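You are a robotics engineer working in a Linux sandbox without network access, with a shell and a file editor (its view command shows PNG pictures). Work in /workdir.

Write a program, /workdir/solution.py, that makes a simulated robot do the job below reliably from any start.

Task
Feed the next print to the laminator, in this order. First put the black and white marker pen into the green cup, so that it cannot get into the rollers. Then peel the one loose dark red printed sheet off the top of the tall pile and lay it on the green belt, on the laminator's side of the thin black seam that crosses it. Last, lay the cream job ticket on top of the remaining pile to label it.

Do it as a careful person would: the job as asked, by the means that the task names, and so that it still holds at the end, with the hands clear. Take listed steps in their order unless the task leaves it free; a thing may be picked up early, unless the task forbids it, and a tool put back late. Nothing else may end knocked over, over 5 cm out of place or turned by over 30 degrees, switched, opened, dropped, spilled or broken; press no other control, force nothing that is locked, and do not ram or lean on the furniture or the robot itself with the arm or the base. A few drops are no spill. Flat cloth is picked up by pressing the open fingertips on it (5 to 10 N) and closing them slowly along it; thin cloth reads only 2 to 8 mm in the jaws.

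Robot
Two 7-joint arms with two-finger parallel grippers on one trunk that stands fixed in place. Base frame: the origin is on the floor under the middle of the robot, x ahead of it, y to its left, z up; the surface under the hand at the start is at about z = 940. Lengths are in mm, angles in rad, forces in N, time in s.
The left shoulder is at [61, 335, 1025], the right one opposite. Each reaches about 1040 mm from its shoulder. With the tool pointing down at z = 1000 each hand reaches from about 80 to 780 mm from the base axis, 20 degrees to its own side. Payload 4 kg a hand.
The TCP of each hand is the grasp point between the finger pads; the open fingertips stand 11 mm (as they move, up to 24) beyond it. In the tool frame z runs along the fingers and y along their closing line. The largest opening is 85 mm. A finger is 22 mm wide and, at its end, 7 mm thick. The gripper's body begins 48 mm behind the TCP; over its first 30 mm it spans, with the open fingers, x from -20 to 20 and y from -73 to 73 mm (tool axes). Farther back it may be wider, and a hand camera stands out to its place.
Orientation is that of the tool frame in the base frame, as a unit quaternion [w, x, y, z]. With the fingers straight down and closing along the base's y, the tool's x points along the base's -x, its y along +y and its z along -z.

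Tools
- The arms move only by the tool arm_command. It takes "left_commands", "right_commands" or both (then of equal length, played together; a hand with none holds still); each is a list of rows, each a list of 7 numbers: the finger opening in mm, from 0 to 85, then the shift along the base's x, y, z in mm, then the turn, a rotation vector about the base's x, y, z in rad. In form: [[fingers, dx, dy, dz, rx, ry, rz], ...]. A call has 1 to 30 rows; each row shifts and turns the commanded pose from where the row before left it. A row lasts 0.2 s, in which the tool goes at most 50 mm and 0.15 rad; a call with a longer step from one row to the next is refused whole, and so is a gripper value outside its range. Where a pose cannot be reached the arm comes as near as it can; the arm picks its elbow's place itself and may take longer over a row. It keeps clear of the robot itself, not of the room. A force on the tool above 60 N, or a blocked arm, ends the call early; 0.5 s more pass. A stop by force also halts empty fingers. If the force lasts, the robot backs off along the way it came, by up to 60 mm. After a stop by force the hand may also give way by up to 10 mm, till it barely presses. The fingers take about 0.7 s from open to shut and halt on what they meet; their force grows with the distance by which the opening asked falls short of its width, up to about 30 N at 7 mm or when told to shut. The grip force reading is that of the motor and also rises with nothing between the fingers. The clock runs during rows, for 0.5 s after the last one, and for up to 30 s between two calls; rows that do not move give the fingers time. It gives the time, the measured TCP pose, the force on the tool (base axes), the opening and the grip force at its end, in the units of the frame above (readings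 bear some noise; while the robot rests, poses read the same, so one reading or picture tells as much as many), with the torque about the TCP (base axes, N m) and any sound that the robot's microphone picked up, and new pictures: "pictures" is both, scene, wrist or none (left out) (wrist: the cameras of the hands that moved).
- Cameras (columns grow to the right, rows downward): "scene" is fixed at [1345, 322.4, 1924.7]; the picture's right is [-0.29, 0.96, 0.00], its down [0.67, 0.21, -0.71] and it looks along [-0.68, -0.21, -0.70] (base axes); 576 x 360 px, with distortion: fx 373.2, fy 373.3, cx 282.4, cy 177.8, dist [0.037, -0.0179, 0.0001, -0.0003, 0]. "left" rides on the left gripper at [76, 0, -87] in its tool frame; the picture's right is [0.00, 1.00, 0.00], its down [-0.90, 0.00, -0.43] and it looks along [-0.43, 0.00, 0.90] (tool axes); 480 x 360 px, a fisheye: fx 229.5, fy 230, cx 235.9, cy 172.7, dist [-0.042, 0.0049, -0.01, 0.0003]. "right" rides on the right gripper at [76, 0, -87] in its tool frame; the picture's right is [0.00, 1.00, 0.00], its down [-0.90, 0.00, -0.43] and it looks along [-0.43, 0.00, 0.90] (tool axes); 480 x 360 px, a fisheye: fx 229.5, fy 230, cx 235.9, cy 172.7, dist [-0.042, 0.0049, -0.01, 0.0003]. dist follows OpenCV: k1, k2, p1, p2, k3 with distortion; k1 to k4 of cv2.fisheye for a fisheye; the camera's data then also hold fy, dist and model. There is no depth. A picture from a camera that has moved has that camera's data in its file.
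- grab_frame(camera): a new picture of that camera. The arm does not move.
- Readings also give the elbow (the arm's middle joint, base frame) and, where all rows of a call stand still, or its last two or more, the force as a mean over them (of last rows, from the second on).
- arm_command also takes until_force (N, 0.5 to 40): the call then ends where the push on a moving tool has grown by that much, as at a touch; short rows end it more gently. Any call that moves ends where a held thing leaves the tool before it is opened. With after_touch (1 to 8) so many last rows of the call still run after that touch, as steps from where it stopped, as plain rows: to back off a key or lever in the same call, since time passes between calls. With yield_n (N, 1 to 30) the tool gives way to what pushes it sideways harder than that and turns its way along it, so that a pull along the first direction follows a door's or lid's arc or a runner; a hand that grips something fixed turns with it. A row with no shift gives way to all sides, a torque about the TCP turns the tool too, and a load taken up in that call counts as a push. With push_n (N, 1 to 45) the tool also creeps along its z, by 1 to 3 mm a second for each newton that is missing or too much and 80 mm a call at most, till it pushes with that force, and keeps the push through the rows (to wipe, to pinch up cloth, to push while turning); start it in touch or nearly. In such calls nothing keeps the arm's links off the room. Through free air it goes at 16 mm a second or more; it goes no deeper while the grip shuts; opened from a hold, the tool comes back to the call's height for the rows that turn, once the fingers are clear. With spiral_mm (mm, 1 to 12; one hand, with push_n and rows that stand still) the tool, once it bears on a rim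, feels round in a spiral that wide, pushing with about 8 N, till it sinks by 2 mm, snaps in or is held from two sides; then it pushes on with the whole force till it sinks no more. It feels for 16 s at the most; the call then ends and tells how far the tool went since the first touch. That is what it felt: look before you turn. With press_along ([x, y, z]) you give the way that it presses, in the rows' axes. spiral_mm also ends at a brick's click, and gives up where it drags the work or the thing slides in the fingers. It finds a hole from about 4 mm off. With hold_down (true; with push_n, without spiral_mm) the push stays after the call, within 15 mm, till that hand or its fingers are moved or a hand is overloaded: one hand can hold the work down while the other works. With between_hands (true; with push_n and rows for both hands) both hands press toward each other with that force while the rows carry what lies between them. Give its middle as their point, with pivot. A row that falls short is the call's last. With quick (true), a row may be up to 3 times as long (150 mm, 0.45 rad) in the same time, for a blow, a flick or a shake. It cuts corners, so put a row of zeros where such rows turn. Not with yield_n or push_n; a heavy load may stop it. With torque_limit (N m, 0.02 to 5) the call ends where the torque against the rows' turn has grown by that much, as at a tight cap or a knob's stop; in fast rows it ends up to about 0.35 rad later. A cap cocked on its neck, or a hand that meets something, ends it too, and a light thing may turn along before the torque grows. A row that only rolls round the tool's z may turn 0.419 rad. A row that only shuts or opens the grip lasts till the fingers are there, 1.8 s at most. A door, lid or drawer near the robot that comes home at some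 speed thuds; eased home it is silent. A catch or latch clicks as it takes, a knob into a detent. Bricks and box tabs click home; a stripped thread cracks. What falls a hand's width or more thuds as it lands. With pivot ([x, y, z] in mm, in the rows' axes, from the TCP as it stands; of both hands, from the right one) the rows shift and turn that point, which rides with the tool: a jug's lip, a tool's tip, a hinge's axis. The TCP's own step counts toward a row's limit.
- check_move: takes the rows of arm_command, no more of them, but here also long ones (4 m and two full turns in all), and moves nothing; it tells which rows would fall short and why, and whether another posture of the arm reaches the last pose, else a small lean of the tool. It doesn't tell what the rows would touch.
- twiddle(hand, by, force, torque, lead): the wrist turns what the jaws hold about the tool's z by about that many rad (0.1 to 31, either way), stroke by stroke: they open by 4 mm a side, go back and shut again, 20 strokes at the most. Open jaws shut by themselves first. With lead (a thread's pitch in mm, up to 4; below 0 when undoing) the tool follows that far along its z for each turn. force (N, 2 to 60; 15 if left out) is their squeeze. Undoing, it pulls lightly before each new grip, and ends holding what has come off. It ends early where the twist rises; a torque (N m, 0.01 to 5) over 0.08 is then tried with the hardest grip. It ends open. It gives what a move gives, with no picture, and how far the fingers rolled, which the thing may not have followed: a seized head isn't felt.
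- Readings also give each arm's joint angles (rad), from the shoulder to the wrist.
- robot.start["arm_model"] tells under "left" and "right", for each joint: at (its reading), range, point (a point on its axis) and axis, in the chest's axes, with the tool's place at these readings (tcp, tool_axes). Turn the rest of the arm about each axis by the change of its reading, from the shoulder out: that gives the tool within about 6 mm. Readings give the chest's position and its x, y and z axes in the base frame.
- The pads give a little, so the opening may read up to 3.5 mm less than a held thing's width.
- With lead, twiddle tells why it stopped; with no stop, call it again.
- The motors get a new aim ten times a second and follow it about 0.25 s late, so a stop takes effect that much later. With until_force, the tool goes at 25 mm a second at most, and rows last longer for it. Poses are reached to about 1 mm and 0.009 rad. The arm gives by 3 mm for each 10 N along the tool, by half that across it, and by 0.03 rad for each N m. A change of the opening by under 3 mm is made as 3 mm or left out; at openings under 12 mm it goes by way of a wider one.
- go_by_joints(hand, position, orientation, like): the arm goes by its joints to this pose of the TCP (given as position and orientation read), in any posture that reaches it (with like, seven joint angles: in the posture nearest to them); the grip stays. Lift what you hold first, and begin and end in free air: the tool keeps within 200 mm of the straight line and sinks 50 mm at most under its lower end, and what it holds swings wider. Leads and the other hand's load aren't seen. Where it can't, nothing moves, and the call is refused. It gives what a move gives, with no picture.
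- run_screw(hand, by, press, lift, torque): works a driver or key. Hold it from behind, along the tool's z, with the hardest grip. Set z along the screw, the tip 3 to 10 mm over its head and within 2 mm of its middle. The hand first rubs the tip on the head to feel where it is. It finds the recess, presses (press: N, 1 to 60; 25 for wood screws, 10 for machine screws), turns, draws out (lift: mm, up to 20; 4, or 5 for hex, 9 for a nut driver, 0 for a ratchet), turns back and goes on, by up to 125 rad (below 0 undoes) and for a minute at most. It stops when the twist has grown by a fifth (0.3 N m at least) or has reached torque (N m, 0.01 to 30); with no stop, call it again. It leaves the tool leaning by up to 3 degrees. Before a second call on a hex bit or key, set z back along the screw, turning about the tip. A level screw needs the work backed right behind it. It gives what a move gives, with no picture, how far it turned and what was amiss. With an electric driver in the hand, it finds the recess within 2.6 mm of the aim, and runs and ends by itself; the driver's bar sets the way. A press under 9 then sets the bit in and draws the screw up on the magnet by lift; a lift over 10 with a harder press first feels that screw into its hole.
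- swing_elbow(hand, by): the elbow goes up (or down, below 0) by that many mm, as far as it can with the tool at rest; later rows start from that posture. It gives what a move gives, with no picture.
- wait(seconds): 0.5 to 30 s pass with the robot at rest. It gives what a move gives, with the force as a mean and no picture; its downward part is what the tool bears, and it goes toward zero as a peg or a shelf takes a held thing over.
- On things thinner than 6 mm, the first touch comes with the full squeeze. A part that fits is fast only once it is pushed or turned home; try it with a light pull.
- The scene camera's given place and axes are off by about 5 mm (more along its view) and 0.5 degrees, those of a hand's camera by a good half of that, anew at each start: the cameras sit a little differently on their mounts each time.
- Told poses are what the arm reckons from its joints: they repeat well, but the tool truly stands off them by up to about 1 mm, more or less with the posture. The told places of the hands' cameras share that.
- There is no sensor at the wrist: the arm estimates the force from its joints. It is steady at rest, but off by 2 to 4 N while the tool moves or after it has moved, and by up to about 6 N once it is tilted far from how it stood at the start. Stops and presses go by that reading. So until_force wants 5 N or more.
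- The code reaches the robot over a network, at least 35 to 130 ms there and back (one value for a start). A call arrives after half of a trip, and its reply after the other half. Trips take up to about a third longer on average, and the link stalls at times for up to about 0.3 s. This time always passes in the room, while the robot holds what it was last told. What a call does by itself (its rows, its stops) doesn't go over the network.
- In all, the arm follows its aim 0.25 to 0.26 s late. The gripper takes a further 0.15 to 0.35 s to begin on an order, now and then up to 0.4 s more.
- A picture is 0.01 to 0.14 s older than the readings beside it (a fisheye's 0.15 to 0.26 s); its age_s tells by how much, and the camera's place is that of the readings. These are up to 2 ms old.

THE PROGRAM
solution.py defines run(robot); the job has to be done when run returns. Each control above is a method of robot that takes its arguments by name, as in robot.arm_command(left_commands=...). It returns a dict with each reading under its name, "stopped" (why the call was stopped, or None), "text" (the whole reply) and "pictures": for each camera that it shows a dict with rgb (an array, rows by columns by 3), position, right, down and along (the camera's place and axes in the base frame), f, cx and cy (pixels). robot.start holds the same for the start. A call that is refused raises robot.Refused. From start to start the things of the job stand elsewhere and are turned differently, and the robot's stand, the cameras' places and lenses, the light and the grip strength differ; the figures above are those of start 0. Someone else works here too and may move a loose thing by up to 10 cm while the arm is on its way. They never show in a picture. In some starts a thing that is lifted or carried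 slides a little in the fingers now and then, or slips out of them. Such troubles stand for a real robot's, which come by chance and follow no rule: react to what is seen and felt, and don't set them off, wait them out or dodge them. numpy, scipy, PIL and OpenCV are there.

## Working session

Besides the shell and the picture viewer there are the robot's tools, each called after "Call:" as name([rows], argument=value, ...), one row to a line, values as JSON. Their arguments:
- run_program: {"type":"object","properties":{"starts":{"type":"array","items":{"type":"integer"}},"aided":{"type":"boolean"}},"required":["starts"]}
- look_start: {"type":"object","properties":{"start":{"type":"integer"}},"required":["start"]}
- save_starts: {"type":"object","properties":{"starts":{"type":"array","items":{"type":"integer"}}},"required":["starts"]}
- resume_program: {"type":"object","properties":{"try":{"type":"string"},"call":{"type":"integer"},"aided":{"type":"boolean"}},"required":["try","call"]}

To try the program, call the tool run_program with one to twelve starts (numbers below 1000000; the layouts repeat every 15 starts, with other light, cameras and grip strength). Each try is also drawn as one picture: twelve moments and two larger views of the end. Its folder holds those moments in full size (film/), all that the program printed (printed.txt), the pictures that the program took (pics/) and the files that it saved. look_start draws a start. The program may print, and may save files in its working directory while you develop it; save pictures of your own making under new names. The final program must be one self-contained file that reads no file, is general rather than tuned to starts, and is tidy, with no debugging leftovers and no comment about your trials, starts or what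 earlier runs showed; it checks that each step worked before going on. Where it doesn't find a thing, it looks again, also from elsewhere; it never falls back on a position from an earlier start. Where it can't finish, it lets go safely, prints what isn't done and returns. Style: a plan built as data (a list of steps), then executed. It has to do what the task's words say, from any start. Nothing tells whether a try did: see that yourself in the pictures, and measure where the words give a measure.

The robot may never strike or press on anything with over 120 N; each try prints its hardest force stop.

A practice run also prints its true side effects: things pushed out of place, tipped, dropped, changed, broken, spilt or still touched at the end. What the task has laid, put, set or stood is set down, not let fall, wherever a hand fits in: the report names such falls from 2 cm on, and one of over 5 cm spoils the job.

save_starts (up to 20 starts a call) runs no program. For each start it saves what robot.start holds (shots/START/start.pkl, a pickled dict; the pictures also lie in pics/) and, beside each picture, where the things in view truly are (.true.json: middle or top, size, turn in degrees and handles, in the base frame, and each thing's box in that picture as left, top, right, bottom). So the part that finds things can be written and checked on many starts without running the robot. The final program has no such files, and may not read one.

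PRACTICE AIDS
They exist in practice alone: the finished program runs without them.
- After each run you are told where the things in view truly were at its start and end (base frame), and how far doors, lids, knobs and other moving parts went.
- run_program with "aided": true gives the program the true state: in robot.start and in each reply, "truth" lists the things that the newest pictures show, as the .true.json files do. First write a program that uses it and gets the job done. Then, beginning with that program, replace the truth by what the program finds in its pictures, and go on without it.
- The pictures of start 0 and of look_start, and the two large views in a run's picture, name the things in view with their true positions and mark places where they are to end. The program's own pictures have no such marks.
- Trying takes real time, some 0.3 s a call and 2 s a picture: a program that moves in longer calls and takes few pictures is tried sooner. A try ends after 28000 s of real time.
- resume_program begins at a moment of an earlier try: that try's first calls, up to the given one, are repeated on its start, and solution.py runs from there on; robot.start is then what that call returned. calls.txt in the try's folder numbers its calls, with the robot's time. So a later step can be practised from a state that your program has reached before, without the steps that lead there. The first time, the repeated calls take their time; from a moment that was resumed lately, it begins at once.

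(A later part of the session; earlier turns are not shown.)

Call:
run_program(starts=[16,17,18,19,20,21,22,23,24,25], aided=true)

```text
start 16: the program ran to its end; ended at 173 s after 73 calls; force stops 0; side effects: none; picture: runs/010_start16/film.png
truly, at the start (base frame, mm): marker pen middle [577.0, 152.0, 949.0], turned 27.0 degrees; green plastic cup middle [672.0, -366.0, 1015.0], turned 27.0 degrees; printed sheet middle [626.0, 448.0, 1161.0], its own corners [[371.0, 640.0, 1161.0], [361.0, 270.0, 1160.0], [881.0, 256.0, 1160.0], [891.0, 626.0, 1161.0]], 100% lying open; feed belt top [760.0, 59.0, 940.0], turned -90.0 degrees; job ticket middle [350.0, -230.0, 940.0], its own corners [[282.0, -170.0, 940.0], [271.0, -274.0, 940.0], [418.0, -290.0, 940.0], [429.0, -186.0, 940.0]], 100% lying open; top print stack top [626.0, 448.0, 1160.0], turned -90.0 degrees; bottle cap middle [545.0, -335.0, 1168.0], turned -90.0 degrees; water bottle middle [545.0, -335.0, 1056.0], turned -90.0 degrees; stack of printed sheets middle [656.0, 444.0, 1113.0], turned -90.0 degrees; stack of printed sheets middle [628.0, 448.0, 1144.0], turned -91.0 degrees; stack of printed sheets middle [659.0, 443.0, 1081.0], turned -90.0 degrees; waste paper pad middle [632.0, 382.0, 953.0], turned -90.0 degrees; stack of printed sheets middle [658.0, 444.0, 1049.0], turned -90.0 degrees; waste paper pad middle [622.0, 406.0, 966.0], turned -91.0 degrees; stack of printed sheets middle [656.0, 443.0, 1017.0], turned -90.0 degrees; stack of printed sheets middle [654.0, 444.0, 986.0], turned -90.0 degrees
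truly, at the end (base frame, mm): marker pen middle [683.0, -359.0, 1011.0], turned -151.0 degrees; green plastic cup middle [672.0, -366.0, 1015.0], turned 27.0 degrees; printed sheet middle [752.0, 52.0, 940.0], its own corners [[485.0, 227.0, 940.0], [500.0, -143.0, 940.0], [1020.0, -122.0, 940.0], [1005.0, 248.0, 940.0]], 100% lying open; feed belt top [760.0, 59.0, 940.0], turned -90.0 degrees; job ticket middle [545.0, 393.0, 1160.0], its own corners [[454.0, 395.0, 1160.0], [513.0, 308.0, 1160.0], [636.0, 391.0, 1160.0], [577.0, 478.0, 1161.0]], 100% lying open; top print stack top [626.0, 448.0, 1160.0], turned -90.0 degrees; bottle cap middle [545.0, -335.0, 1168.0], turned -90.0 degrees; emergency stop middle [332.0, 549.0, 969.0], slid to 0.0 (shut 0.0, open 7.0); stack of printed sheets middle [628.0, 448.0, 1144.0], turned -91.0 degrees; paper slip middle [309.0, 388.0, 940.0], its own corners [[304.0, 408.0, 940.0], [304.0, 368.0, 940.0], [315.0, 368.0, 940.0], [315.0, 408.0, 940.0]], 100% lying open; speed knob middle [336.0, 616.0, 950.0], turned to 0.0 degrees (shut -135.0, open 135.0); water bottle middle [545.0, -335.0, 1056.0], turned -90.0 degrees; green start button middle [393.0, 616.0, 955.0], slid to -0.0 (shut 0.0, open 5.0); stack of printed sheets middle [656.0, 444.0, 1113.0], turned -90.0 degrees
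truly, parts that move: emergency stop slides from 0 (shut) to 7 (open) mm: 0 at the start, 0 to 0 on the way, 0 at the end; speed knob turns from -135 (shut) to 135 (open) degrees: 0 at the start, 0 to 0 on the way, 0 at the end; green start button slides from 0 (shut) to 5 (open) mm: -0 at the start, -0 to -0 on the way, -0 at the end; spray bottle trigger turns from 0 (shut) to 20 (open) degrees: -0 at the start, -0 to -0 on the way, -0 at the end; main switch turns from 0 (shut) to 90 (open) degrees: 90 at the start, 90 to 90 on the way, 90 at the end; heater switch turns from 0 (shut) to 90 (open) degrees: 90 at the start, 90 to 90 on the way, 90 at the end; conveyor belt slides from -3 (shut) to 3 (open) mm: 0 at the start, 0 to 0 on the way, 0 at the end; roller guard turns from 0 (shut) to 110 (open) degrees: -0 at the start, -0 to -0 on the way, -0 at the end
t [232.0, -574.0, 940.0]   940.0 1.0
   #59 135.9 arm r p=[254.9, -569.1, 1031.3] F=[1.1, -0.9, -3.2] w=44.9 q=[-0.4, -0.0, 0.8, 2.0, -0.3, 1.2, 1.7] clr=124   
   #60 136.7 arm r p=[254.8, -569.2, 1031.0] F=[1.0, -1.0, -3.1] w=44.9 q=[-0.4, -0.0, 0.8, 2.0, -0.3, 1.2, 1.7] clr=123 {'pictures': 'wrist'}  
    find_ticket [12] (array([ 231., -574.,  940.]), 3.5)  0.0s
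carry_ticket_to_pile
   #61 139.8 arm r p=[254.8, -569.2, 1031.1] F=[1.1, -1.0, -3.4] w=29.6 q=[-0.4, -0.0, 0.8, 2.0, -0.3, 1.2, 1.7] clr=123   
   #62 143.0 go_ r p=[114.3, -582.3, 1141.3] F=[2.0, 2.3, -3.0] w=29.6 q=[-0.0, -0.9, 1.1, 1.8, 0.0, 1.4, 2.3] clr=171 like0.05   
   #63 146.0 go_ r p=[116.4, -617.5, 943.3] F=[-2.4, 3.0, -1.7] w=29.6 q=[0.4, -1.8, 1.5, 1.7, 0.3, 1.5, 3.0] clr=109 like0.12   
   #64 147.8 arm r p=[162.7, -590.9, 943.7] F=[-6.3, 1.8, -2.0] w=29.6 q=[0.4, -1.9, 1.4, 1.9, 0.4, 1.4, 2.9] clr=63   
   #65 149.6 arm r p=[162.6, -590.9, 943.7] F=[-6.3, 2.0, -2.0] w=1.2 q=[0.4, -1.9, 1.4, 1.9, 0.4, 1.4, 2.9] clr=63   
   #66 152.2 arm r p=[232.4, -591.2, 1053.4] F=[-2.5, 2.1, -5.3] w=1.2 q=[0.7, -1.3, 1.1, 1.9, 0.4, 1.3, 2.5] clr=104   
      truth job ticket [286.0, -582.0, 1009.0]   1066.0 0.78
   #67 158.9 arm r p=[389.4, 151.2, 1281.0] F=[-1.6, 0.7, -1.3] w=1.2 q=[0.8, 0.1, -0.2, 1.4, 0.0, 0.7, 1.6] clr=115   
      truth job ticket [432.0, 181.0, 1236.0]   1297.0 0.75
   #68 161.5 arm r p=[482.1, 334.9, 1257.8] F=[-1.6, 1.4, -1.9] w=1.2 q=[0.9, 0.6, -0.2, 0.8, 0.2, 0.8, 1.5] clr=82   
      truth job ticket [526.0, 369.0, 1218.0]   1273.0 0.82
   #69 163.7 arm r p=[493.2, 351.7, 1188.9] F=[-1.3, -0.2, -1.2] w=1.2 q=[0.9, 0.6, -0.2, 1.0, 0.2, 0.6, 1.5] clr=12   
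      truth job ticket [543.0, 393.0, 1169.0]   1203.0 1.0
   #70 165.3 arm r p=[493.2, 351.7, 1189.0] F=[-1.2, -0.3, -1.2] w=18.4 q=[0.9, 0.6, -0.2, 1.0, 0.2, 0.6, 1.5] clr=13   
      truth job ticket [543.0, 395.0, 1169.0]   1191.0 1.0
   #71 167.5 arm r p=[471.4, 316.2, 1255.7] F=[-0.9, 1.5, -3.1] w=18.4 q=[0.9, 0.5, -0.2, 0.9, 0.2, 0.7, 1.5] clr=83   
      truth job ticket [545.0, 393.0, 1160.0]   1161.0 1.0
ticket_is_on_pile
   #72 172.5 arm r p=[218.8, -330.2, 1319.5] F=[0.8, 2.1, -3.5] w=18.4 q=[0.9, -0.7, 0.0, 1.5, 0.4, 1.8, -0.5] clr=176   
   #73 173.3 arm l p=[280.0, 449.8, 1339.7] F=[1.2, 1.5, -1.6] w=70.4 q=[-0.5, -0.4, 0.3, 1.4, -0.3, 1.7, 0.7] clr=176 {'pictures': 'wrist'}  
    find_ticket [13] (array([ 545.,  393., 1160.]), 34.0)  0.0s
Done: lay the job ticket on the pile @73
wall 407 cpu 7 @73

start 17: the program ran to its end; ended at 224 s after 104 calls; force stops 0; side effects: none; picture: runs/010_start17/film.png
truly, at the start (base frame, mm): marker pen middle [668.0, 98.0, 949.0], turned -61.0 degrees; green plastic cup middle [528.0, -189.0, 1015.0], turned -85.0 degrees; printed sheet middle [576.0, 448.0, 1161.0], its own corners [[321.0, 640.0, 1161.0], [311.0, 270.0, 1160.0], [831.0, 256.0, 1160.0], [841.0, 626.0, 1161.0]], 100% lying open; feed belt top [710.0, 59.0, 940.0], turned -90.0 degrees; job ticket middle [300.0, -230.0, 940.0], its own corners [[232.0, -170.0, 940.0], [221.0, -274.0, 940.0], [368.0, -290.0, 940.0], [379.0, -186.0, 940.0]], 100% lying open; top print stack top [576.0, 448.0, 1160.0], turned -90.0 degrees; bottle cap middle [495.0, -335.0, 1168.0], turned -90.0 degrees; water bottle middle [495.0, -335.0, 1056.0], turned -90.0 degrees; stack of printed sheets middle [606.0, 444.0, 1113.0], turned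 -90.0 degrees; stack of printed sheets middle [609.0, 443.0, 1081.0], turned -90.0 degrees; stack of printed sheets middle [578.0, 448.0, 1144.0], turned -91.0 degrees; waste paper pad middle [582.0, 382.0, 953.0], turned -90.0 degrees; stack of printed sheets middle [608.0, 444.0, 1049.0], turned -90.0 degrees; waste paper pad middle [572.0, 406.0, 966.0], turned -91.0 degrees; stack of printed sheets middle [606.0, 443.0, 1017.0], turned -90.0 degrees; stack of printed sheets middle [604.0, 444.0, 986.0], turned -90.0 degrees
truly, at the end (base frame, mm): marker pen middle [540.0, -187.0, 1011.0], turned 19.0 degrees; green plastic cup middle [528.0, -189.0, 1015.0], turned -85.0 degrees; printed sheet middle [702.0, 55.0, 940.0], its own corners [[437.0, 231.0, 940.0], [448.0, -138.0, 940.0], [968.0, -122.0, 940.0], [956.0, 248.0, 940.0]], 100% lying open; feed belt top [710.0, 59.0, 940.0], turned -90.0 degrees; job ticket middle [481.0, 347.0, 1160.0], its own corners [[391.0, 338.0, 1160.0], [460.0, 259.0, 1160.0], [572.0, 357.0, 1160.0], [502.0, 436.0, 1161.0]], 100% lying open; top print stack top [576.0, 448.0, 1160.0], turned -90.0 degrees; bottle cap middle [495.0, -335.0, 1168.0], turned -90.0 degrees; stack of printed sheets middle [578.0, 448.0, 1144.0], turned -91.0 degrees; emergency stop middle [282.0, 549.0, 969.0], slid to 0.0 (shut 0.0, open 7.0); water bottle middle [495.0, -335.0, 1056.0], turned -90.0 degrees; stack of printed sheets middle [606.0, 444.0, 1113.0], turned -90.0 degrees; paper slip middle [259.0, 388.0, 940.0], its own corners [[254.0, 408.0, 940.0], [254.0, 368.0, 940.0], [265.0, 368.0, 940.0], [265.0, 408.0, 940.0]], 100% lying open; stack of printed sheets middle [609.0, 443.0, 1081.0], turned -90.0 degrees; speed knob middle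 [286.0, 616.0, 950.0], turned to 0.0 degrees (shut -135.0, open 135.0); green start button middle [343.0, 616.0, 955.0], slid to -0.0 (shut 0.0, open 5.0); stack of printed sheets middle [608.0, 444.0, 1049.0], turned -90.0 degrees
truly, parts that move: emergency stop slides from 0 (shut) to 7 (open) mm: 0 at the start, 0 to 0 on the way, 0 at the end; speed knob turns from -135 (shut) to 135 (open) degrees: 0 at the start, 0 to 0 on the way, 0 at the end; green start button slides from 0 (shut) to 5 (open) mm: -0 at the start, -0 to -0 on the way, -0 at the end; conveyor belt slides from -3 (shut) to 3 (open) mm: 0 at the start, 0 to 0 on the way, 0 at the end; spray bottle trigger turns from 0 (shut) to 20 (open) degrees: -0 at the start, -0 to -0 on the way, -0 at the end; pressure lever turns from 0 (shut) to 55 (open) degrees: -0 at the start, -0 to -0 on the way, -0 at the end; roller guard turns from 0 (shut) to 110 (open) degrees: -0 at the start, -0 to -0 on the way, -0 at the end
1.2 q=[0.7, 0.7, -0.8, 1.1, 0.9, 0.7, -2.1] clr=11   
      truth job ticket [493.0, 391.0, 1167.0]   1202.0 1.0
   #90 200.0 arm r p=[443.5, 351.1, 1188.0] F=[2.9, 0.6, 3.1] w=18.5 q=[0.7, 0.7, -0.8, 1.1, 0.9, 0.7, -2.1] clr=12   
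      truth job ticket [493.0, 391.0, 1169.0]   1191.0 1.0
   #91 202.2 arm r p=[422.5, 315.0, 1255.9] F=[0.6, -0.5, 2.7] w=18.5 q=[0.6, 0.6, -0.9, 1.0, 0.8, 0.8, -2.0] clr=83   
      truth job ticket [471.0, 356.0, 1202.0]   1249.0 0.87
ticket_is_on_pile
   #92 207.6 arm r p=[220.9, -329.4, 1320.1] F=[0.7, 1.1, -0.5] w=18.5 q=[0.1, -0.6, 0.1, 1.5, -0.0, 1.7, 0.2] clr=157   
      truth job ticket [481.0, 347.0, 1160.0]   1161.0 1.0
   #93 208.3 arm l p=[280.3, 450.0, 1340.2] F=[-0.9, 1.5, -3.1] w=70.5 q=[0.7, -0.6, 0.4, 1.4, 0.4, 1.7, -0.1] clr=147 {'pictures': 'wrist'}  
    find_ticket [15] (array([ 481.2,  347.5, 1160. ]), 41.2)  0.0s
lay the job ticket on the pile: the check afterwards failed @93
   #94 209.9 arm r p=[221.2, -329.2, 1320.1] F=[0.6, 1.1, -0.4] w=30.4 q=[0.1, -0.6, 0.1, 1.5, -0.0, 1.7, 0.2] clr=157   
locate_ticket
   #95 211.6 arm r p=[163.9, -291.2, 1208.3] F=[0.4, 0.2, 1.4] w=30.4 q=[0.1, -0.8, 0.0, 1.8, -0.1, 1.6, 0.2] clr=148   
   #96 212.4 arm r p=[164.1, -291.3, 1208.6] F=[0.4, 0.3, 1.5] w=30.4 q=[0.1, -0.8, 0.0, 1.8, -0.1, 1.6, 0.2] clr=148 {'pictures': 'wrist'}  
    find_ticket [16] None  0.0s
    find_ticket [16] None  0.0s
   #97 214.6 arm r p=[155.1, -503.5, 1207.2] F=[-0.2, 0.3, 1.1] w=30.4 q=[0.3, -0.9, 0.6, 1.7, 0.3, 1.7, 0.4] clr=155   
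   #98 215.4 arm r p=[155.2, -503.2, 1207.2] F=[-0.3, 0.3, 1.1] w=30.4 q=[0.3, -0.9, 0.6, 1.7, 0.3, 1.7, 0.4] clr=155 {'pictures': 'wrist'}  
    find_ticket [17] None  0.0s
    find_ticket [16, 17] None  0.0s
   #99 219.2 arm r p=[314.8, -65.5, 1235.3] F=[-0.8, -0.1, 1.5] w=30.4 q=[0.2, 0.1, -0.4, 1.2, -0.2, 1.7, -0.6] clr=139   
   #100 220.0 arm r p=[314.3, -66.1, 1235.4] F=[-1.0, 0.1, 1.6] w=30.4 q=[0.2, 0.1, -0.4, 1.2, -0.2, 1.7, -0.6] clr=139 {'pictures': 'wrist'}  
    find_ticket [18] None  0.0s
    find_ticket [16, 17, 18] None  0.0s
    find_ticket [16, 17, 18, 19] None  0.0s
lay the job ticket on the pile: the ticket is not to be seen @100
   #101 221.3 arm r p=[314.3, -66.3, 1269.7] F=[-1.0, -1.3, 1.7] w=30.4 q=[0.2, -0.1, -0.3, 1.3, -0.4, 1.6, -0.4] clr=143   
   #102 223.9 arm r p=[219.8, -330.1, 1320.7] F=[1.1, 0.0, 0.3] w=30.4 q=[0.2, -0.6, 0.1, 1.5, -0.0, 1.7, 0.1] clr=156   
Not done: lay the job ticket on the pile @102
wall 476 cpu 7 @102

start 18: the program ran to its end; ended at 30 s after 12 calls; force stops 0; side effects: none; picture: runs/010_start18/film.png
truly, at the start (base frame, mm): marker pen middle [666.0, 119.0, 949.0], turned -75.0 degrees; green plastic cup middle [526.0, -236.0, 1015.0], turned -113.0 degrees; printed sheet middle [576.0, 398.0, 1161.0], its own corners [[321.0, 590.0, 1161.0], [311.0, 220.0, 1160.0], [831.0, 206.0, 1160.0], [841.0, 576.0, 1161.0]], 100% lying open; feed belt top [710.0, 9.0, 940.0], turned -90.0 degrees; job ticket middle [300.0, -280.0, 940.0], its own corners [[232.0, -220.0, 940.0], [221.0, -324.0, 940.0], [368.0, -340.0, 940.0], [379.0, -236.0, 940.0]], 100% lying open; top print stack top [576.0, 398.0, 1160.0], turned -90.0 degrees; bottle cap middle [495.0, -385.0, 1168.0], turned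 -90.0 degrees; water bottle middle [495.0, -385.0, 1056.0], turned -90.0 degrees; emergency stop middle [282.0, 499.0, 969.0], slid to 0.0 (shut 0.0, open 7.0); speed knob middle [286.0, 566.0, 950.0], turned to 0.0 degrees (shut -135.0, open 135.0); green start button middle [343.0, 566.0, 955.0], slid to -0.0 (shut 0.0, open 5.0); red stop button middle [343.0, 509.0, 955.0], slid to -0.0 (shut 0.0, open 5.0); paper slip middle [259.0, 338.0, 940.0], its own corners [[254.0, 358.0, 940.0], [254.0, 318.0, 940.0], [265.0, 318.0, 940.0], [265.0, 358.0, 940.0]], 100% lying open; stack of printed sheets middle [578.0, 398.0, 1144.0], turned -91.0 degrees; flattened black plastic bag middle [522.0, -600.0, 943.0], its own corners [[407.0, -517.0, 940.0], [437.0, -710.0, 948.0], [638.0, -683.0, 940.0], [608.0, -490.0, 948.0]], 97% lying open; stack of printed sheets middle [606.0, 394.0, 1113.0], turned -90.0 degrees
truly, at the end (base frame, mm): marker pen middle [666.0, 119.0, 949.0], turned -75.0 degrees; green plastic cup middle [526.0, -236.0, 1015.0], turned -113.0 degrees; printed sheet middle [576.0, 398.0, 1161.0], its own corners [[321.0, 590.0, 1161.0], [311.0, 220.0, 1160.0], [831.0, 206.0, 1160.0], [841.0, 576.0, 1161.0]], 100% lying open; feed belt top [710.0, 9.0, 940.0], turned -90.0 degrees; job ticket middle [300.0, -280.0, 940.0], its own corners [[232.0, -220.0, 940.0], [221.0, -324.0, 940.0], [368.0, -340.0, 940.0], [379.0, -236.0, 940.0]], 100% lying open; top print stack top [576.0, 398.0, 1160.0], turned -90.0 degrees; bottle cap middle [495.0, -385.0, 1168.0], turned -90.0 degrees; stack of printed sheets middle [578.0, 398.0, 1144.0], turned -91.0 degrees; emergency stop middle [282.0, 499.0, 969.0], slid to 0.0 (shut 0.0, open 7.0); water bottle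 middle [495.0, -385.0, 1056.0], turned -90.0 degrees; stack of printed sheets middle [606.0, 394.0, 1113.0], turned -90.0 degrees; speed knob middle [286.0, 566.0, 950.0], turned to 0.0 degrees (shut -135.0, open 135.0); green start button middle [343.0, 566.0, 955.0], slid to -0.0 (shut 0.0, open 5.0); paper slip middle [259.0, 338.0, 940.0], its own corners [[254.0, 358.0, 940.0], [254.0, 318.0, 940.0], [265.0, 318.0, 940.0], [265.0, 358.0, 940.0]], 100% lying open; stack of printed sheets middle [609.0, 393.0, 1081.0], turned -90.0 degrees; stack of printed sheets middle [608.0, 394.0, 1049.0], turned -90.0 degrees
truly, parts that move: emergency stop slides from 0 (shut) to 7 (open) mm: 0 at the start, 0 to 0 on the way, 0 at the end; speed knob turns from -135 (shut) to 135 (open) degrees: 0 at the start, 0 to 0 on the way, 0 at the end; green start button slides from 0 (shut) to 5 (open) mm: -0 at the start, -0 to -0 on the way, -0 at the end; red stop button slides from 0 (shut) to 5 (open) mm: -0 at the start, -0 to -0 on the way, -0 at the end
1.6, 1.1] w=85.1 q=[-0.8, -0.1, 0.0, 1.3, -0.0, 1.7, -2.3] clr=172   
   #2 3.6 arm r p=[372.7, -335.7, 1270.5] F=[0.8, 0.2, -1.9] w=85.1 q=[-1.3, -0.5, -0.5, 1.5, -0.6, 1.6, -2.5] clr=53   
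map_bench
   #3 8.1 go_ r p=[275.6, -288.3, 1299.0] F=[0.2, 0.5, -2.9] w=85.1 q=[-0.6, -0.6, -0.2, 1.5, -0.3, 1.7, -1.2] clr=81 like0.01   
   #4 12.5 go_ r p=[220.1, -330.4, 1319.9] F=[0.5, -0.4, -2.5] w=85.1 q=[0.2, -0.6, 0.1, 1.5, 0.0, 1.7, 0.1] clr=88 like0.00   
   #5 13.3 arm r p=[220.3, -330.3, 1320.0] F=[0.7, -0.4, -2.5] w=85.1 q=[0.2, -0.6, 0.1, 1.5, 0.0, 1.7, 0.1] clr=88 {'pictures': 'wrist'}  
   #6 20.0 go_ l p=[339.8, 129.8, 1299.7] F=[0.2, -0.4, 1.4] w=85.1 q=[0.3, -0.3, -0.3, 1.4, 0.1, 1.4, -0.3] clr=62 like0.03   
   #7 20.8 arm l p=[340.1, 130.1, 1299.7] F=[0.3, -0.4, 1.3] w=85.1 q=[0.3, -0.3, -0.3, 1.4, 0.1, 1.4, -0.3] clr=62 {'pictures': 'wrist'}  
   #8 23.6 arm l p=[279.4, 450.8, 1339.8] F=[2.2, -0.4, 2.1] w=85.1 q=[0.3, -0.6, 0.4, 1.4, 0.1, 1.6, 0.2] clr=80   
   #9 24.4 arm l p=[279.6, 450.3, 1339.6] F=[2.3, -0.5, 2.0] w=85.1 q=[0.3, -0.6, 0.4, 1.4, 0.1, 1.6, 0.2] clr=81 {'pictures': 'wrist'}  
   #10 26.4 arm r p=[349.5, -169.8, 1289.6] F=[0.9, -1.4, -3.8] w=85.1 q=[0.1, -0.3, -0.3, 1.5, 0.0, 1.4, -0.2] clr=67   
   #11 27.1 arm r p=[349.4, -170.2, 1289.8] F=[1.1, -1.3, -3.8] w=85.1 q=[0.1, -0.3, -0.3, 1.5, 0.0, 1.4, -0.2] clr=67 {'pictures': 'wrist'}  
    find_sheet [0, 1, 2, 3] (array([ 576.,  398., 1160.]), -1.5)  0.0s
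    find_belt [0, 1, 2, 3] (array([ 398., -189.,  940.]), 0.0)  0.0s
    find_bench_edge [0, 1, 2, 3] (array([ 150., -189.,  940.]), 0.0)  0.0s
    find_bottle [0, 1, 2, 3] (array([ 495., -385.,  940.]), -90.0)  0.0s
    find_cup [0, 1, 2, 3] (array([ 526., -236.,  940.]), -113.0)  0.0s
    find_pen [0, 1, 2, 3] (array([666., 119., 949.]), -75.0)  0.0s
<lambda>
Done: survey the bench @11
locate_pen
bring_pen_into_reach
put the marker pen into the cup: neither hand can reach the pen @11
   #12 29.9 arm r p=[220.0, -330.5, 1319.5] F=[1.4, 0.1, -2.3] w=85.1 q=[0.2, -0.6, 0.1, 1.5, 0.0, 1.7, 0.1] clr=156   
locate_pen
bring_pen_into_reach
put the marker pen into the cup: neither hand can reach the pen @12
locate_pen
bring_pen_into_reach
put the marker pen into the cup: neither hand can reach the pen @12
locate_pen
bring_pen_into_reach
put the marker pen into the cup: neither hand can reach the pen @12
Not done: put the marker pen into the cup; lay the printed sheet on the belt; lay the job ticket on the pile @12
wall 37 cpu 4 @12

start 19: the program ran to its end; ended at 193 s after 77 calls; force stops 0; side effects: none; picture: runs/010_start19/film.png
truly, at the start (base frame, mm): marker pen middle [655.0, 110.0, 949.0], turned -4.0 degrees; green plastic cup middle [452.0, -219.0, 1015.0], turned 156.0 degrees; printed sheet middle [576.0, 448.0, 1161.0], its own corners [[321.0, 640.0, 1161.0], [311.0, 270.0, 1160.0], [831.0, 256.0, 1160.0], [841.0, 626.0, 1161.0]], 100% lying open; feed belt top [710.0, 59.0, 940.0], turned -90.0 degrees; job ticket middle [300.0, -230.0, 940.0], its own corners [[232.0, -170.0, 940.0], [221.0, -274.0, 940.0], [368.0, -290.0, 940.0], [379.0, -186.0, 940.0]], 100% lying open; top print stack top [576.0, 448.0, 1160.0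], turned -90.0 degrees; bottle cap middle [495.0, -335.0, 1168.0], turned -90.0 degrees; water bottle middle [495.0, -335.0, 1056.0], turned -90.0 degrees; stack of printed sheets middle [606.0, 444.0, 1113.0], turned -90.0 degrees; stack of printed sheets middle [609.0, 443.0, 1081.0], turned -90.0 degrees; stack of printed sheets middle [578.0, 448.0, 1144.0], turned -91.0 degrees; waste paper pad middle [582.0, 382.0, 953.0], turned -90.0 degrees; stack of printed sheets middle [608.0, 444.0, 1049.0], turned -90.0 degrees; waste paper pad middle [572.0, 406.0, 966.0], turned -91.0 degrees; stack of printed sheets middle [606.0, 443.0, 1017.0], turned -90.0 degrees; stack of printed sheets middle [604.0, 444.0, 986.0], turned -90.0 degrees
truly, at the end (base frame, mm): marker pen middle [463.0, -220.0, 1011.0], turned 170.0 degrees; green plastic cup middle [452.0, -219.0, 1015.0], turned 156.0 degrees; printed sheet middle [702.0, 54.0, 940.0], its own corners [[434.0, 227.0, 940.0], [451.0, -142.0, 940.0], [970.0, -119.0, 940.0], [954.0, 250.0, 940.0]], 100% lying open; feed belt top [710.0, 59.0, 940.0], turned -90.0 degrees; job ticket middle [483.0, 400.0, 1160.0], its own corners [[394.0, 382.0, 1160.0], [470.0, 310.0, 1160.0], [572.0, 417.0, 1160.0], [496.0, 490.0, 1161.0]], 100% lying open; top print stack top [576.0, 448.0, 1160.0], turned -90.0 degrees; bottle cap middle [495.0, -335.0, 1168.0], turned -90.0 degrees; stack of printed sheets middle [578.0, 448.0, 1144.0], turned -91.0 degrees; emergency stop middle [282.0, 549.0, 969.0], slid to 0.0 (shut 0.0, open 7.0); water bottle middle [495.0, -335.0, 1056.0], turned -90.0 degrees; stack of printed sheets middle [606.0, 444.0, 1113.0], turned -90.0 degrees; paper slip middle [259.0, 388.0, 940.0],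 its own corners [[254.0, 408.0, 940.0], [254.0, 368.0, 940.0], [265.0, 368.0, 940.0], [265.0, 408.0, 940.0]], 100% lying open; stack of printed sheets middle [609.0, 443.0, 1081.0], turned -90.0 degrees; speed knob middle [286.0, 616.0, 950.0], turned to 0.0 degrees (shut -135.0, open 135.0); green start button middle [343.0, 616.0, 955.0], slid to -0.0 (shut 0.0, open 5.0); stack of printed sheets middle [608.0, 444.0, 1049.0], turned -90.0 degrees
truly, parts that move: emergency stop slides from 0 (shut) to 7 (open) mm: 0 at the start, 0 to 0 on the way, 0 at the end; speed knob turns from -135 (shut) to 135 (open) degrees: 0 at the start, 0 to 0 on the way, 0 at the end; green start button slides from 0 (shut) to 5 (open) mm: -0 at the start, -0 to -0 on the way, -0 at the end; conveyor belt slides from -3 (shut) to 3 (open) mm: 0 at the start, 0 to 0 on the way, 0 at the end; spray bottle trigger turns from 0 (shut) to 20 (open) degrees: -0 at the start, -0 to -0 on the way, -0 at the end; pressure lever turns from 0 (shut) to 55 (open) degrees: -0 at the start, -0 to -0 on the way, -0 at the end
rm r p=[202.0, -568.6, 1030.0] F=[0.9, 0.4, -1.3] w=30.4 q=[1.1, 0.1, 2.3, 2.0, -0.1, 1.2, -1.4] clr=124   
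   #63 154.1 go_ r p=[118.2, -586.7, 1062.5] F=[1.6, 0.9, -0.5] w=30.4 q=[0.8, -0.1, 2.2, 1.8, 0.0, 1.5, -1.1] clr=140 like0.08   
   #64 156.9 go_ r p=[73.3, -587.9, 960.8] F=[0.3, 2.3, 0.7] w=30.4 q=[0.5, -0.8, 1.9, 1.8, 0.1, 1.5, -0.5] clr=99 like0.02   
   #65 159.7 go_ r p=[61.1, -589.1, 943.4] F=[0.1, 4.9, 1.5] w=30.4 q=[0.1, -1.6, 1.7, 1.9, 0.2, 1.4, 0.1] clr=120 like0.01   
   #66 161.7 arm r p=[114.1, -573.8, 943.9] F=[-0.4, 3.5, 2.8] w=30.4 q=[0.1, -1.6, 1.7, 2.0, 0.2, 1.2, 0.1] clr=68   
   #67 163.5 arm r p=[114.0, -573.8, 943.9] F=[-0.4, 3.5, 2.9] w=1.6 q=[0.1, -1.6, 1.7, 2.0, 0.2, 1.2, 0.1] clr=68   
   #68 166.1 arm r p=[183.4, -575.1, 1052.6] F=[-1.0, 2.6, 0.3] w=1.6 q=[0.2, -1.0, 1.3, 2.1, 0.1, 1.1, -0.2] clr=106   
      truth job ticket [235.0, -573.0, 1011.0]   1065.0 0.79
   #69 173.3 arm r p=[352.1, 171.9, 1285.2] F=[-0.5, 0.1, 2.6] w=1.6 q=[-1.1, -0.2, -1.8, 1.4, -0.5, 0.8, -1.2] clr=88   
      truth job ticket [387.0, 207.0, 1241.0]   1298.0 0.76
   #70 175.8 arm r p=[433.2, 333.6, 1259.1] F=[1.6, 1.8, 2.7] w=1.6 q=[-1.7, -0.6, -2.1, 0.9, -0.9, 0.9, -1.1] clr=18   
      truth job ticket [467.0, 372.0, 1217.0]   1271.0 0.81
   #71 178.0 arm r p=[443.0, 351.3, 1187.9] F=[0.0, 0.9, 3.4] w=1.6 q=[-1.7, -0.7, -2.2, 1.1, -1.0, 0.8, -1.0] clr=8   
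      truth job ticket [482.0, 399.0, 1167.0]   1197.0 1.0
   #72 179.6 arm r p=[443.0, 351.4, 1188.0] F=[0.1, 0.9, 3.3] w=18.4 q=[-1.7, -0.7, -2.2, 1.1, -1.0, 0.8, -1.0] clr=8   
      truth job ticket [483.0, 401.0, 1168.0]   1188.0 1.0
   #73 181.8 arm r p=[423.3, 315.0, 1256.2] F=[-0.1, 3.7, 3.0] w=18.4 q=[-1.6, -0.6, -2.1, 1.0, -0.9, 0.9, -1.1] clr=24   
      truth job ticket [483.0, 400.0, 1160.0]   1161.0 1.0
ticket_is_on_pile
   #74 185.4 go_ r p=[511.7, -15.0, 1439.8] F=[-0.2, 3.4, 1.4] w=18.4 q=[-1.2, -0.4, -1.2, 1.1, -0.6, 1.0, -0.5] clr=63 like0.01   
   #75 188.4 go_ r p=[501.6, -433.3, 1436.4] F=[-2.1, 1.1, 0.2] w=18.4 q=[-0.8, -0.2, -0.3, 1.2, -0.2, 1.1, 0.0] clr=148 like0.05   
   #76 191.7 go_ r p=[219.8, -329.7, 1319.8] F=[0.0, 1.7, -0.5] w=18.4 q=[0.2, -0.6, 0.1, 1.5, 0.0, 1.7, 0.1] clr=155 like0.01   
   #77 192.5 arm l p=[280.6, 450.9, 1340.3] F=[-1.5, -0.4, 1.9] w=70.4 q=[-0.5, -0.4, 0.3, 1.4, -0.4, 1.7, 0.7] clr=152 {'pictures': 'wrist'}  
    find_ticket [13] (array([ 483. ,  399.8, 1160. ]), 46.4)  0.0s
Done: lay the job ticket on the pile @77
wall 421 cpu 6 @77

start 20: the program ran to its end; ended at 190 s after 83 calls; force stops 0; side effects: none; picture: runs/010_start20/film.png
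truly, at the start (base frame, mm): marker pen middle [590.0, -32.0, 949.0], turned 139.0 degrees; green plastic cup middle [633.0, -354.0, 1015.0], turned -129.0 degrees; printed sheet middle [576.0, 448.0, 1161.0], its own corners [[321.0, 640.0, 1161.0], [311.0, 270.0, 1160.0], [831.0, 256.0, 1160.0], [841.0, 626.0, 1161.0]], 100% lying open; feed belt top [710.0, 59.0, 940.0], turned -90.0 degrees; job ticket middle [300.0, -230.0, 940.0], its own corners [[232.0, -170.0, 940.0], [221.0, -274.0, 940.0], [368.0, -290.0, 940.0], [379.0, -186.0, 940.0]], 100% lying open; top print stack top [576.0, 448.0, 1160.0], turned -90.0 degrees; bottle cap middle [495.0, -335.0, 1168.0], turned -90.0 degrees; water bottle middle [495.0, -335.0, 1056.0], turned -90.0 degrees; stack of printed sheets middle [606.0, 444.0, 1113.0], turned -90.0 degrees; stack of printed sheets middle [609.0, 443.0, 1081.0], turned -90.0 degrees; stack of printed sheets middle [578.0, 448.0, 1144.0], turned -91.0 degrees; waste paper pad middle [582.0, 382.0, 953.0], turned -90.0 degrees; stack of printed sheets middle [608.0, 444.0, 1049.0], turned -90.0 degrees; waste paper pad middle [572.0, 406.0, 966.0], turned -91.0 degrees; stack of printed sheets middle [606.0, 443.0, 1017.0], turned -90.0 degrees; stack of printed sheets middle [604.0, 444.0, 986.0], turned -90.0 degrees
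truly, at the end (base frame, mm): marker pen middle [639.0, -364.0, 1011.0], turned -62.0 degrees; green plastic cup middle [633.0, -354.0, 1015.0], turned -129.0 degrees; printed sheet middle [703.0, 56.0, 940.0], its own corners [[436.0, 232.0, 940.0], [449.0, -138.0, 940.0], [969.0, -119.0, 940.0], [956.0, 251.0, 940.0]], 100% lying open; feed belt top [710.0, 59.0, 940.0], turned -90.0 degrees; job ticket middle [494.0, 353.0, 1160.0], its own corners [[406.0, 331.0, 1160.0], [485.0, 262.0, 1160.0], [582.0, 374.0, 1160.0], [503.0, 443.0, 1161.0]], 100% lying open; top print stack top [576.0, 448.0, 1160.0], turned -90.0 degrees; bottle cap middle [495.0, -335.0, 1168.0], turned -90.0 degrees; stack of printed sheets middle [578.0, 448.0, 1144.0], turned -91.0 degrees; emergency stop middle [282.0, 549.0, 969.0], slid to 0.0 (shut 0.0, open 7.0); water bottle middle [495.0, -335.0, 1056.0], turned -90.0 degrees; stack of printed sheets middle [606.0, 444.0, 1113.0], turned -90.0 degrees; paper slip middle [259.0, 388.0, 940.0], its own corners [[254.0, 408.0, 940.0], [254.0, 368.0, 940.0], [265.0, 368.0, 940.0], [265.0, 408.0, 940.0]], 100% lying open; stack of printed sheets middle [609.0, 443.0, 1081.0], turned -90.0 degrees; speed knob middle [286.0, 616.0, 950.0], turned to 0.0 degrees (shut -135.0, open 135.0); green start button middle [343.0, 616.0, 955.0], slid to -0.0 (shut 0.0, open 5.0); stack of printed sheets middle [608.0, 444.0, 1049.0], turned -90.0 degrees
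truly, parts that move: emergency stop slides from 0 (shut) to 7 (open) mm: 0 at the start, 0 to 0 on the way, 0 at the end; speed knob turns from -135 (shut) to 135 (open) degrees: 0 at the start, 0 to 0 on the way, 0 at the end; green start button slides from 0 (shut) to 5 (open) mm: -0 at the start, -0 to -0 on the way, -0 at the end; conveyor belt slides from -3 (shut) to 3 (open) mm: -0 at the start, -0 to -0 on the way, 0 at the end; spray bottle trigger turns from 0 (shut) to 20 (open) degrees: -0 at the start, -0 to -0 on the way, -0 at the end; main switch turns from 0 (shut) to 90 (open) degrees: 90 at the start, 90 to 90 on the way, 90 at the end; pressure lever turns from 0 (shut) to 55 (open) degrees: -0 at the start, -0 to -0 on the way, -0 at the end
p=[443.9, 351.2, 1188.6] F=[0.1, 0.0, 2.0] w=18.4 q=[0.7, 0.7, -0.9, 1.1, 0.9, 0.7, -2.1] clr=13   
      truth job ticket [491.0, 393.0, 1170.0]   1192.0 1.0
   #69 165.4 arm r p=[422.3, 315.8, 1256.1] F=[0.1, 0.0, 0.4] w=18.4 q=[0.6, 0.6, -0.9, 1.0, 0.8, 0.8, -2.0] clr=84   
      truth job ticket [471.0, 360.0, 1201.0]   1248.0 0.87
ticket_is_on_pile
   #70 169.4 go_ r p=[451.4, -69.4, 1334.5] F=[0.4, 0.1, 0.1] w=18.4 q=[0.3, -0.0, -0.5, 1.3, 0.4, 1.3, -1.0] clr=77 like0.07   
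      truth job ticket [494.0, 353.0, 1160.0]   1161.0 1.0
   #71 173.2 go_ r p=[220.1, -330.2, 1320.0] F=[1.1, 0.0, 0.9] w=18.4 q=[0.2, -0.6, 0.1, 1.5, 0.0, 1.7, 0.1] clr=156 like0.01   
   #72 174.0 arm l p=[280.6, 450.5, 1339.5] F=[-1.9, 0.9, 1.5] w=70.4 q=[-0.5, -0.4, 0.3, 1.4, -0.4, 1.7, 0.7] clr=153 {'pictures': 'wrist'}  
    find_ticket [13] (array([ 494. ,  352.5, 1160. ]), 49.1)  0.0s
lay the job ticket on the pile: the check afterwards failed @72
   #73 175.7 arm r p=[220.0, -330.0, 1319.9] F=[0.4, -0.8, 0.5] w=30.4 q=[0.2, -0.6, 0.1, 1.5, 0.0, 1.7, 0.1] clr=156   
locate_ticket
   #74 177.4 arm r p=[164.1, -292.6, 1208.5] F=[0.2, -0.3, 0.3] w=30.4 q=[0.3, -0.8, 0.0, 1.8, -0.0, 1.6, 0.1] clr=148   
   #75 178.3 arm r p=[164.3, -292.7, 1208.7] F=[0.2, -0.3, 0.3] w=30.4 q=[0.3, -0.8, 0.0, 1.8, -0.0, 1.6, 0.1] clr=149 {'pictures': 'wrist'}  
    find_ticket [14] None  0.0s
    find_ticket [14] None  0.0s
   #76 180.6 arm r p=[155.1, -503.6, 1207.2] F=[-0.2, 0.4, 0.7] w=30.4 q=[0.4, -0.9, 0.5, 1.7, 0.3, 1.7, 0.3] clr=152   
   #77 181.4 arm r p=[155.3, -503.3, 1207.1] F=[-0.2, 0.2, 0.6] w=30.4 q=[0.4, -0.9, 0.5, 1.7, 0.3, 1.7, 0.3] clr=152 {'pictures': 'wrist'}  
    find_ticket [15] None  0.0s
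    find_ticket [14, 15] None  0.0s
   #78 185.3 arm r p=[314.7, -66.0, 1235.9] F=[-0.8, -1.2, 1.8] w=30.4 q=[0.4, 0.0, -0.3, 1.2, -0.2, 1.7, -0.6] clr=139   
   #79 186.3 arm r p=[314.6, -66.4, 1235.9] F=[-0.5, -1.1, 1.7] w=30.4 q=[0.4, 0.0, -0.3, 1.2, -0.2, 1.7, -0.6] clr=139 {'pictures': 'wrist'}  
    find_ticket [16] None  0.0s
    find_ticket [14, 15, 16] None  0.0s
    find_ticket [14, 15, 16, 17] None  0.0s
lay the job ticket on the pile: the ticket is not to be seen @79
   #80 187.7 arm r p=[314.5, -67.1, 1270.5] F=[-0.6, 0.0, -1.0] w=30.4 q=[0.3, -0.1, -0.2, 1.4, -0.3, 1.5, -0.4] clr=144   
   #81 190.4 arm r p=[219.9, -329.1, 1319.4] F=[-0.4, 0.3, 0.9] w=30.4 q=[0.3, -0.6, 0.1, 1.5, 0.1, 1.7, -0.0] clr=155   
Not done: lay the job ticket on the pile @81
wall 432 cpu 6 @81

start 21: the program ran to its end; ended at 191 s after 90 calls; force stops 0; side effects: none; picture: runs/010_start21/film.png
truly, at the start (base frame, mm): marker pen middle [704.0, 0.0, 949.0], turned 175.0 degrees; green plastic cup middle [599.0, -245.0, 1015.0], turned -20.0 degrees; printed sheet middle [576.0, 448.0, 1161.0], its own corners [[321.0, 640.0, 1161.0], [311.0, 270.0, 1160.0], [831.0, 256.0, 1160.0], [841.0, 626.0, 1161.0]], 100% lying open; feed belt top [710.0, 59.0, 940.0], turned -90.0 degrees; job ticket middle [300.0, -230.0, 940.0], its own corners [[232.0, -170.0, 940.0], [221.0, -274.0, 940.0], [368.0, -290.0, 940.0], [379.0, -186.0, 940.0]], 100% lying open; top print stack top [576.0, 448.0, 1160.0], turned -90.0 degrees; bottle cap middle [495.0, -335.0, 1168.0], turned -90.0 degrees; water bottle middle [495.0, -335.0, 1056.0], turned -90.0 degrees; stack of printed sheets middle [606.0, 444.0, 1113.0], turned -90.0 degrees; stack of printed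 sheets middle [609.0, 443.0, 1081.0], turned -90.0 degrees; stack of printed sheets middle [578.0, 448.0, 1144.0], turned -91.0 degrees; waste paper pad middle [582.0, 382.0, 953.0], turned -90.0 degrees; stack of printed sheets middle [608.0, 444.0, 1049.0], turned -90.0 degrees; waste paper pad middle [572.0, 406.0, 966.0], turned -91.0 degrees; stack of printed sheets middle [606.0, 443.0, 1017.0], turned -90.0 degrees; stack of printed sheets middle [604.0, 444.0, 986.0], turned -90.0 degrees
truly, at the end (base frame, mm): marker pen middle [609.0, -250.0, 1011.0], turned -27.0 degrees; green plastic cup middle [599.0, -245.0, 1015.0], turned -20.0 degrees; printed sheet middle [700.0, 56.0, 940.0], its own corners [[432.0, 229.0, 940.0], [448.0, -141.0, 940.0], [968.0, -117.0, 940.0], [951.0, 252.0, 940.0]], 100% lying open; feed belt top [710.0, 59.0, 940.0], turned -90.0 degrees; job ticket middle [493.0, 353.0, 1160.0], its own corners [[404.0, 335.0, 1160.0], [481.0, 263.0, 1160.0], [582.0, 371.0, 1160.0], [505.0, 443.0, 1161.0]], 100% lying open; top print stack top [576.0, 448.0, 1160.0], turned -90.0 degrees; bottle cap middle [495.0, -335.0, 1168.0], turned -90.0 degrees; stack of printed sheets middle [578.0, 448.0, 1144.0], turned -91.0 degrees; emergency stop middle [282.0, 549.0, 969.0], slid to 0.0 (shut 0.0, open 7.0); water bottle middle [495.0, -335.0, 1056.0], turned -90.0 degrees; stack of printed sheets middle [606.0, 444.0, 1113.0], turned -90.0 degrees; paper slip middle [259.0, 388.0, 940.0], its own corners [[254.0, 408.0, 940.0], [254.0, 368.0, 940.0], [265.0, 368.0, 940.0], [265.0, 408.0, 940.0]], 100% lying open; stack of printed sheets middle [609.0, 443.0, 1081.0], turned -90.0 degrees; speed knob middle [286.0, 616.0, 950.0], turned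 to 0.0 degrees (shut -135.0, open 135.0); green start button middle [343.0, 616.0, 955.0], slid to -0.0 (shut 0.0, open 5.0); stack of printed sheets middle [608.0, 444.0, 1049.0], turned -90.0 degrees
truly, parts that move: emergency stop slides from 0 (shut) to 7 (open) mm: 0 at the start, 0 to 0 on the way, 0 at the end; speed knob turns from -135 (shut) to 135 (open) degrees: 0 at the start, 0 to 0 on the way, 0 at the end; green start button slides from 0 (shut) to 5 (open) mm: -0 at the start, -0 to -0 on the way, -0 at the end; conveyor belt slides from -3 (shut) to 3 (open) mm: -0 at the start, -0 to -0 on the way, 0 at the end; roller guard turns from 0 (shut) to 110 (open) degrees: -0 at the start, -0 to -0 on the way, -0 at the end; spray bottle trigger turns from 0 (shut) to 20 (open) degrees: -0 at the start, -0 to -0 on the way, -0 at the end; pressure lever turns from 0 (shut) to 55 (open) degrees: -0 at the start, -0 to -0 on the way, -0 at the end
t [490.0, 392.0, 1168.0]   1203.0 1.0
   #74 165.0 arm r p=[443.2, 351.7, 1187.8] F=[2.4, -2.3, 1.6] w=18.5 q=[0.7, 0.7, -0.9, 1.1, 0.9, 0.7, -2.1] clr=11   
   #75 167.1 arm r p=[423.3, 314.7, 1256.1] F=[1.0, -2.7, 1.9] w=18.5 q=[0.6, 0.6, -0.9, 1.0, 0.8, 0.8, -2.0] clr=84   
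      truth job ticket [471.0, 359.0, 1201.0]   1248.0 0.87
ticket_is_on_pile
   #76 170.9 go_ r p=[451.1, -67.9, 1333.1] F=[1.3, -1.3, 0.6] w=18.5 q=[0.3, -0.0, -0.5, 1.3, 0.4, 1.3, -1.0] clr=77 like0.08   
      truth job ticket [493.0, 353.0, 1160.0]   1161.0 1.0
   #77 174.6 go_ r p=[219.2, -329.9, 1320.0] F=[1.5, -1.6, 0.0] w=18.5 q=[0.2, -0.6, 0.1, 1.5, 0.0, 1.7, 0.1] clr=156 like0.01   
   #78 175.4 arm l p=[280.8, 449.9, 1339.2] F=[1.3, -1.8, -0.9] w=70.3 q=[-0.5, -0.4, 0.3, 1.4, -0.4, 1.7, 0.7] clr=153 {'pictures': 'wrist'}  
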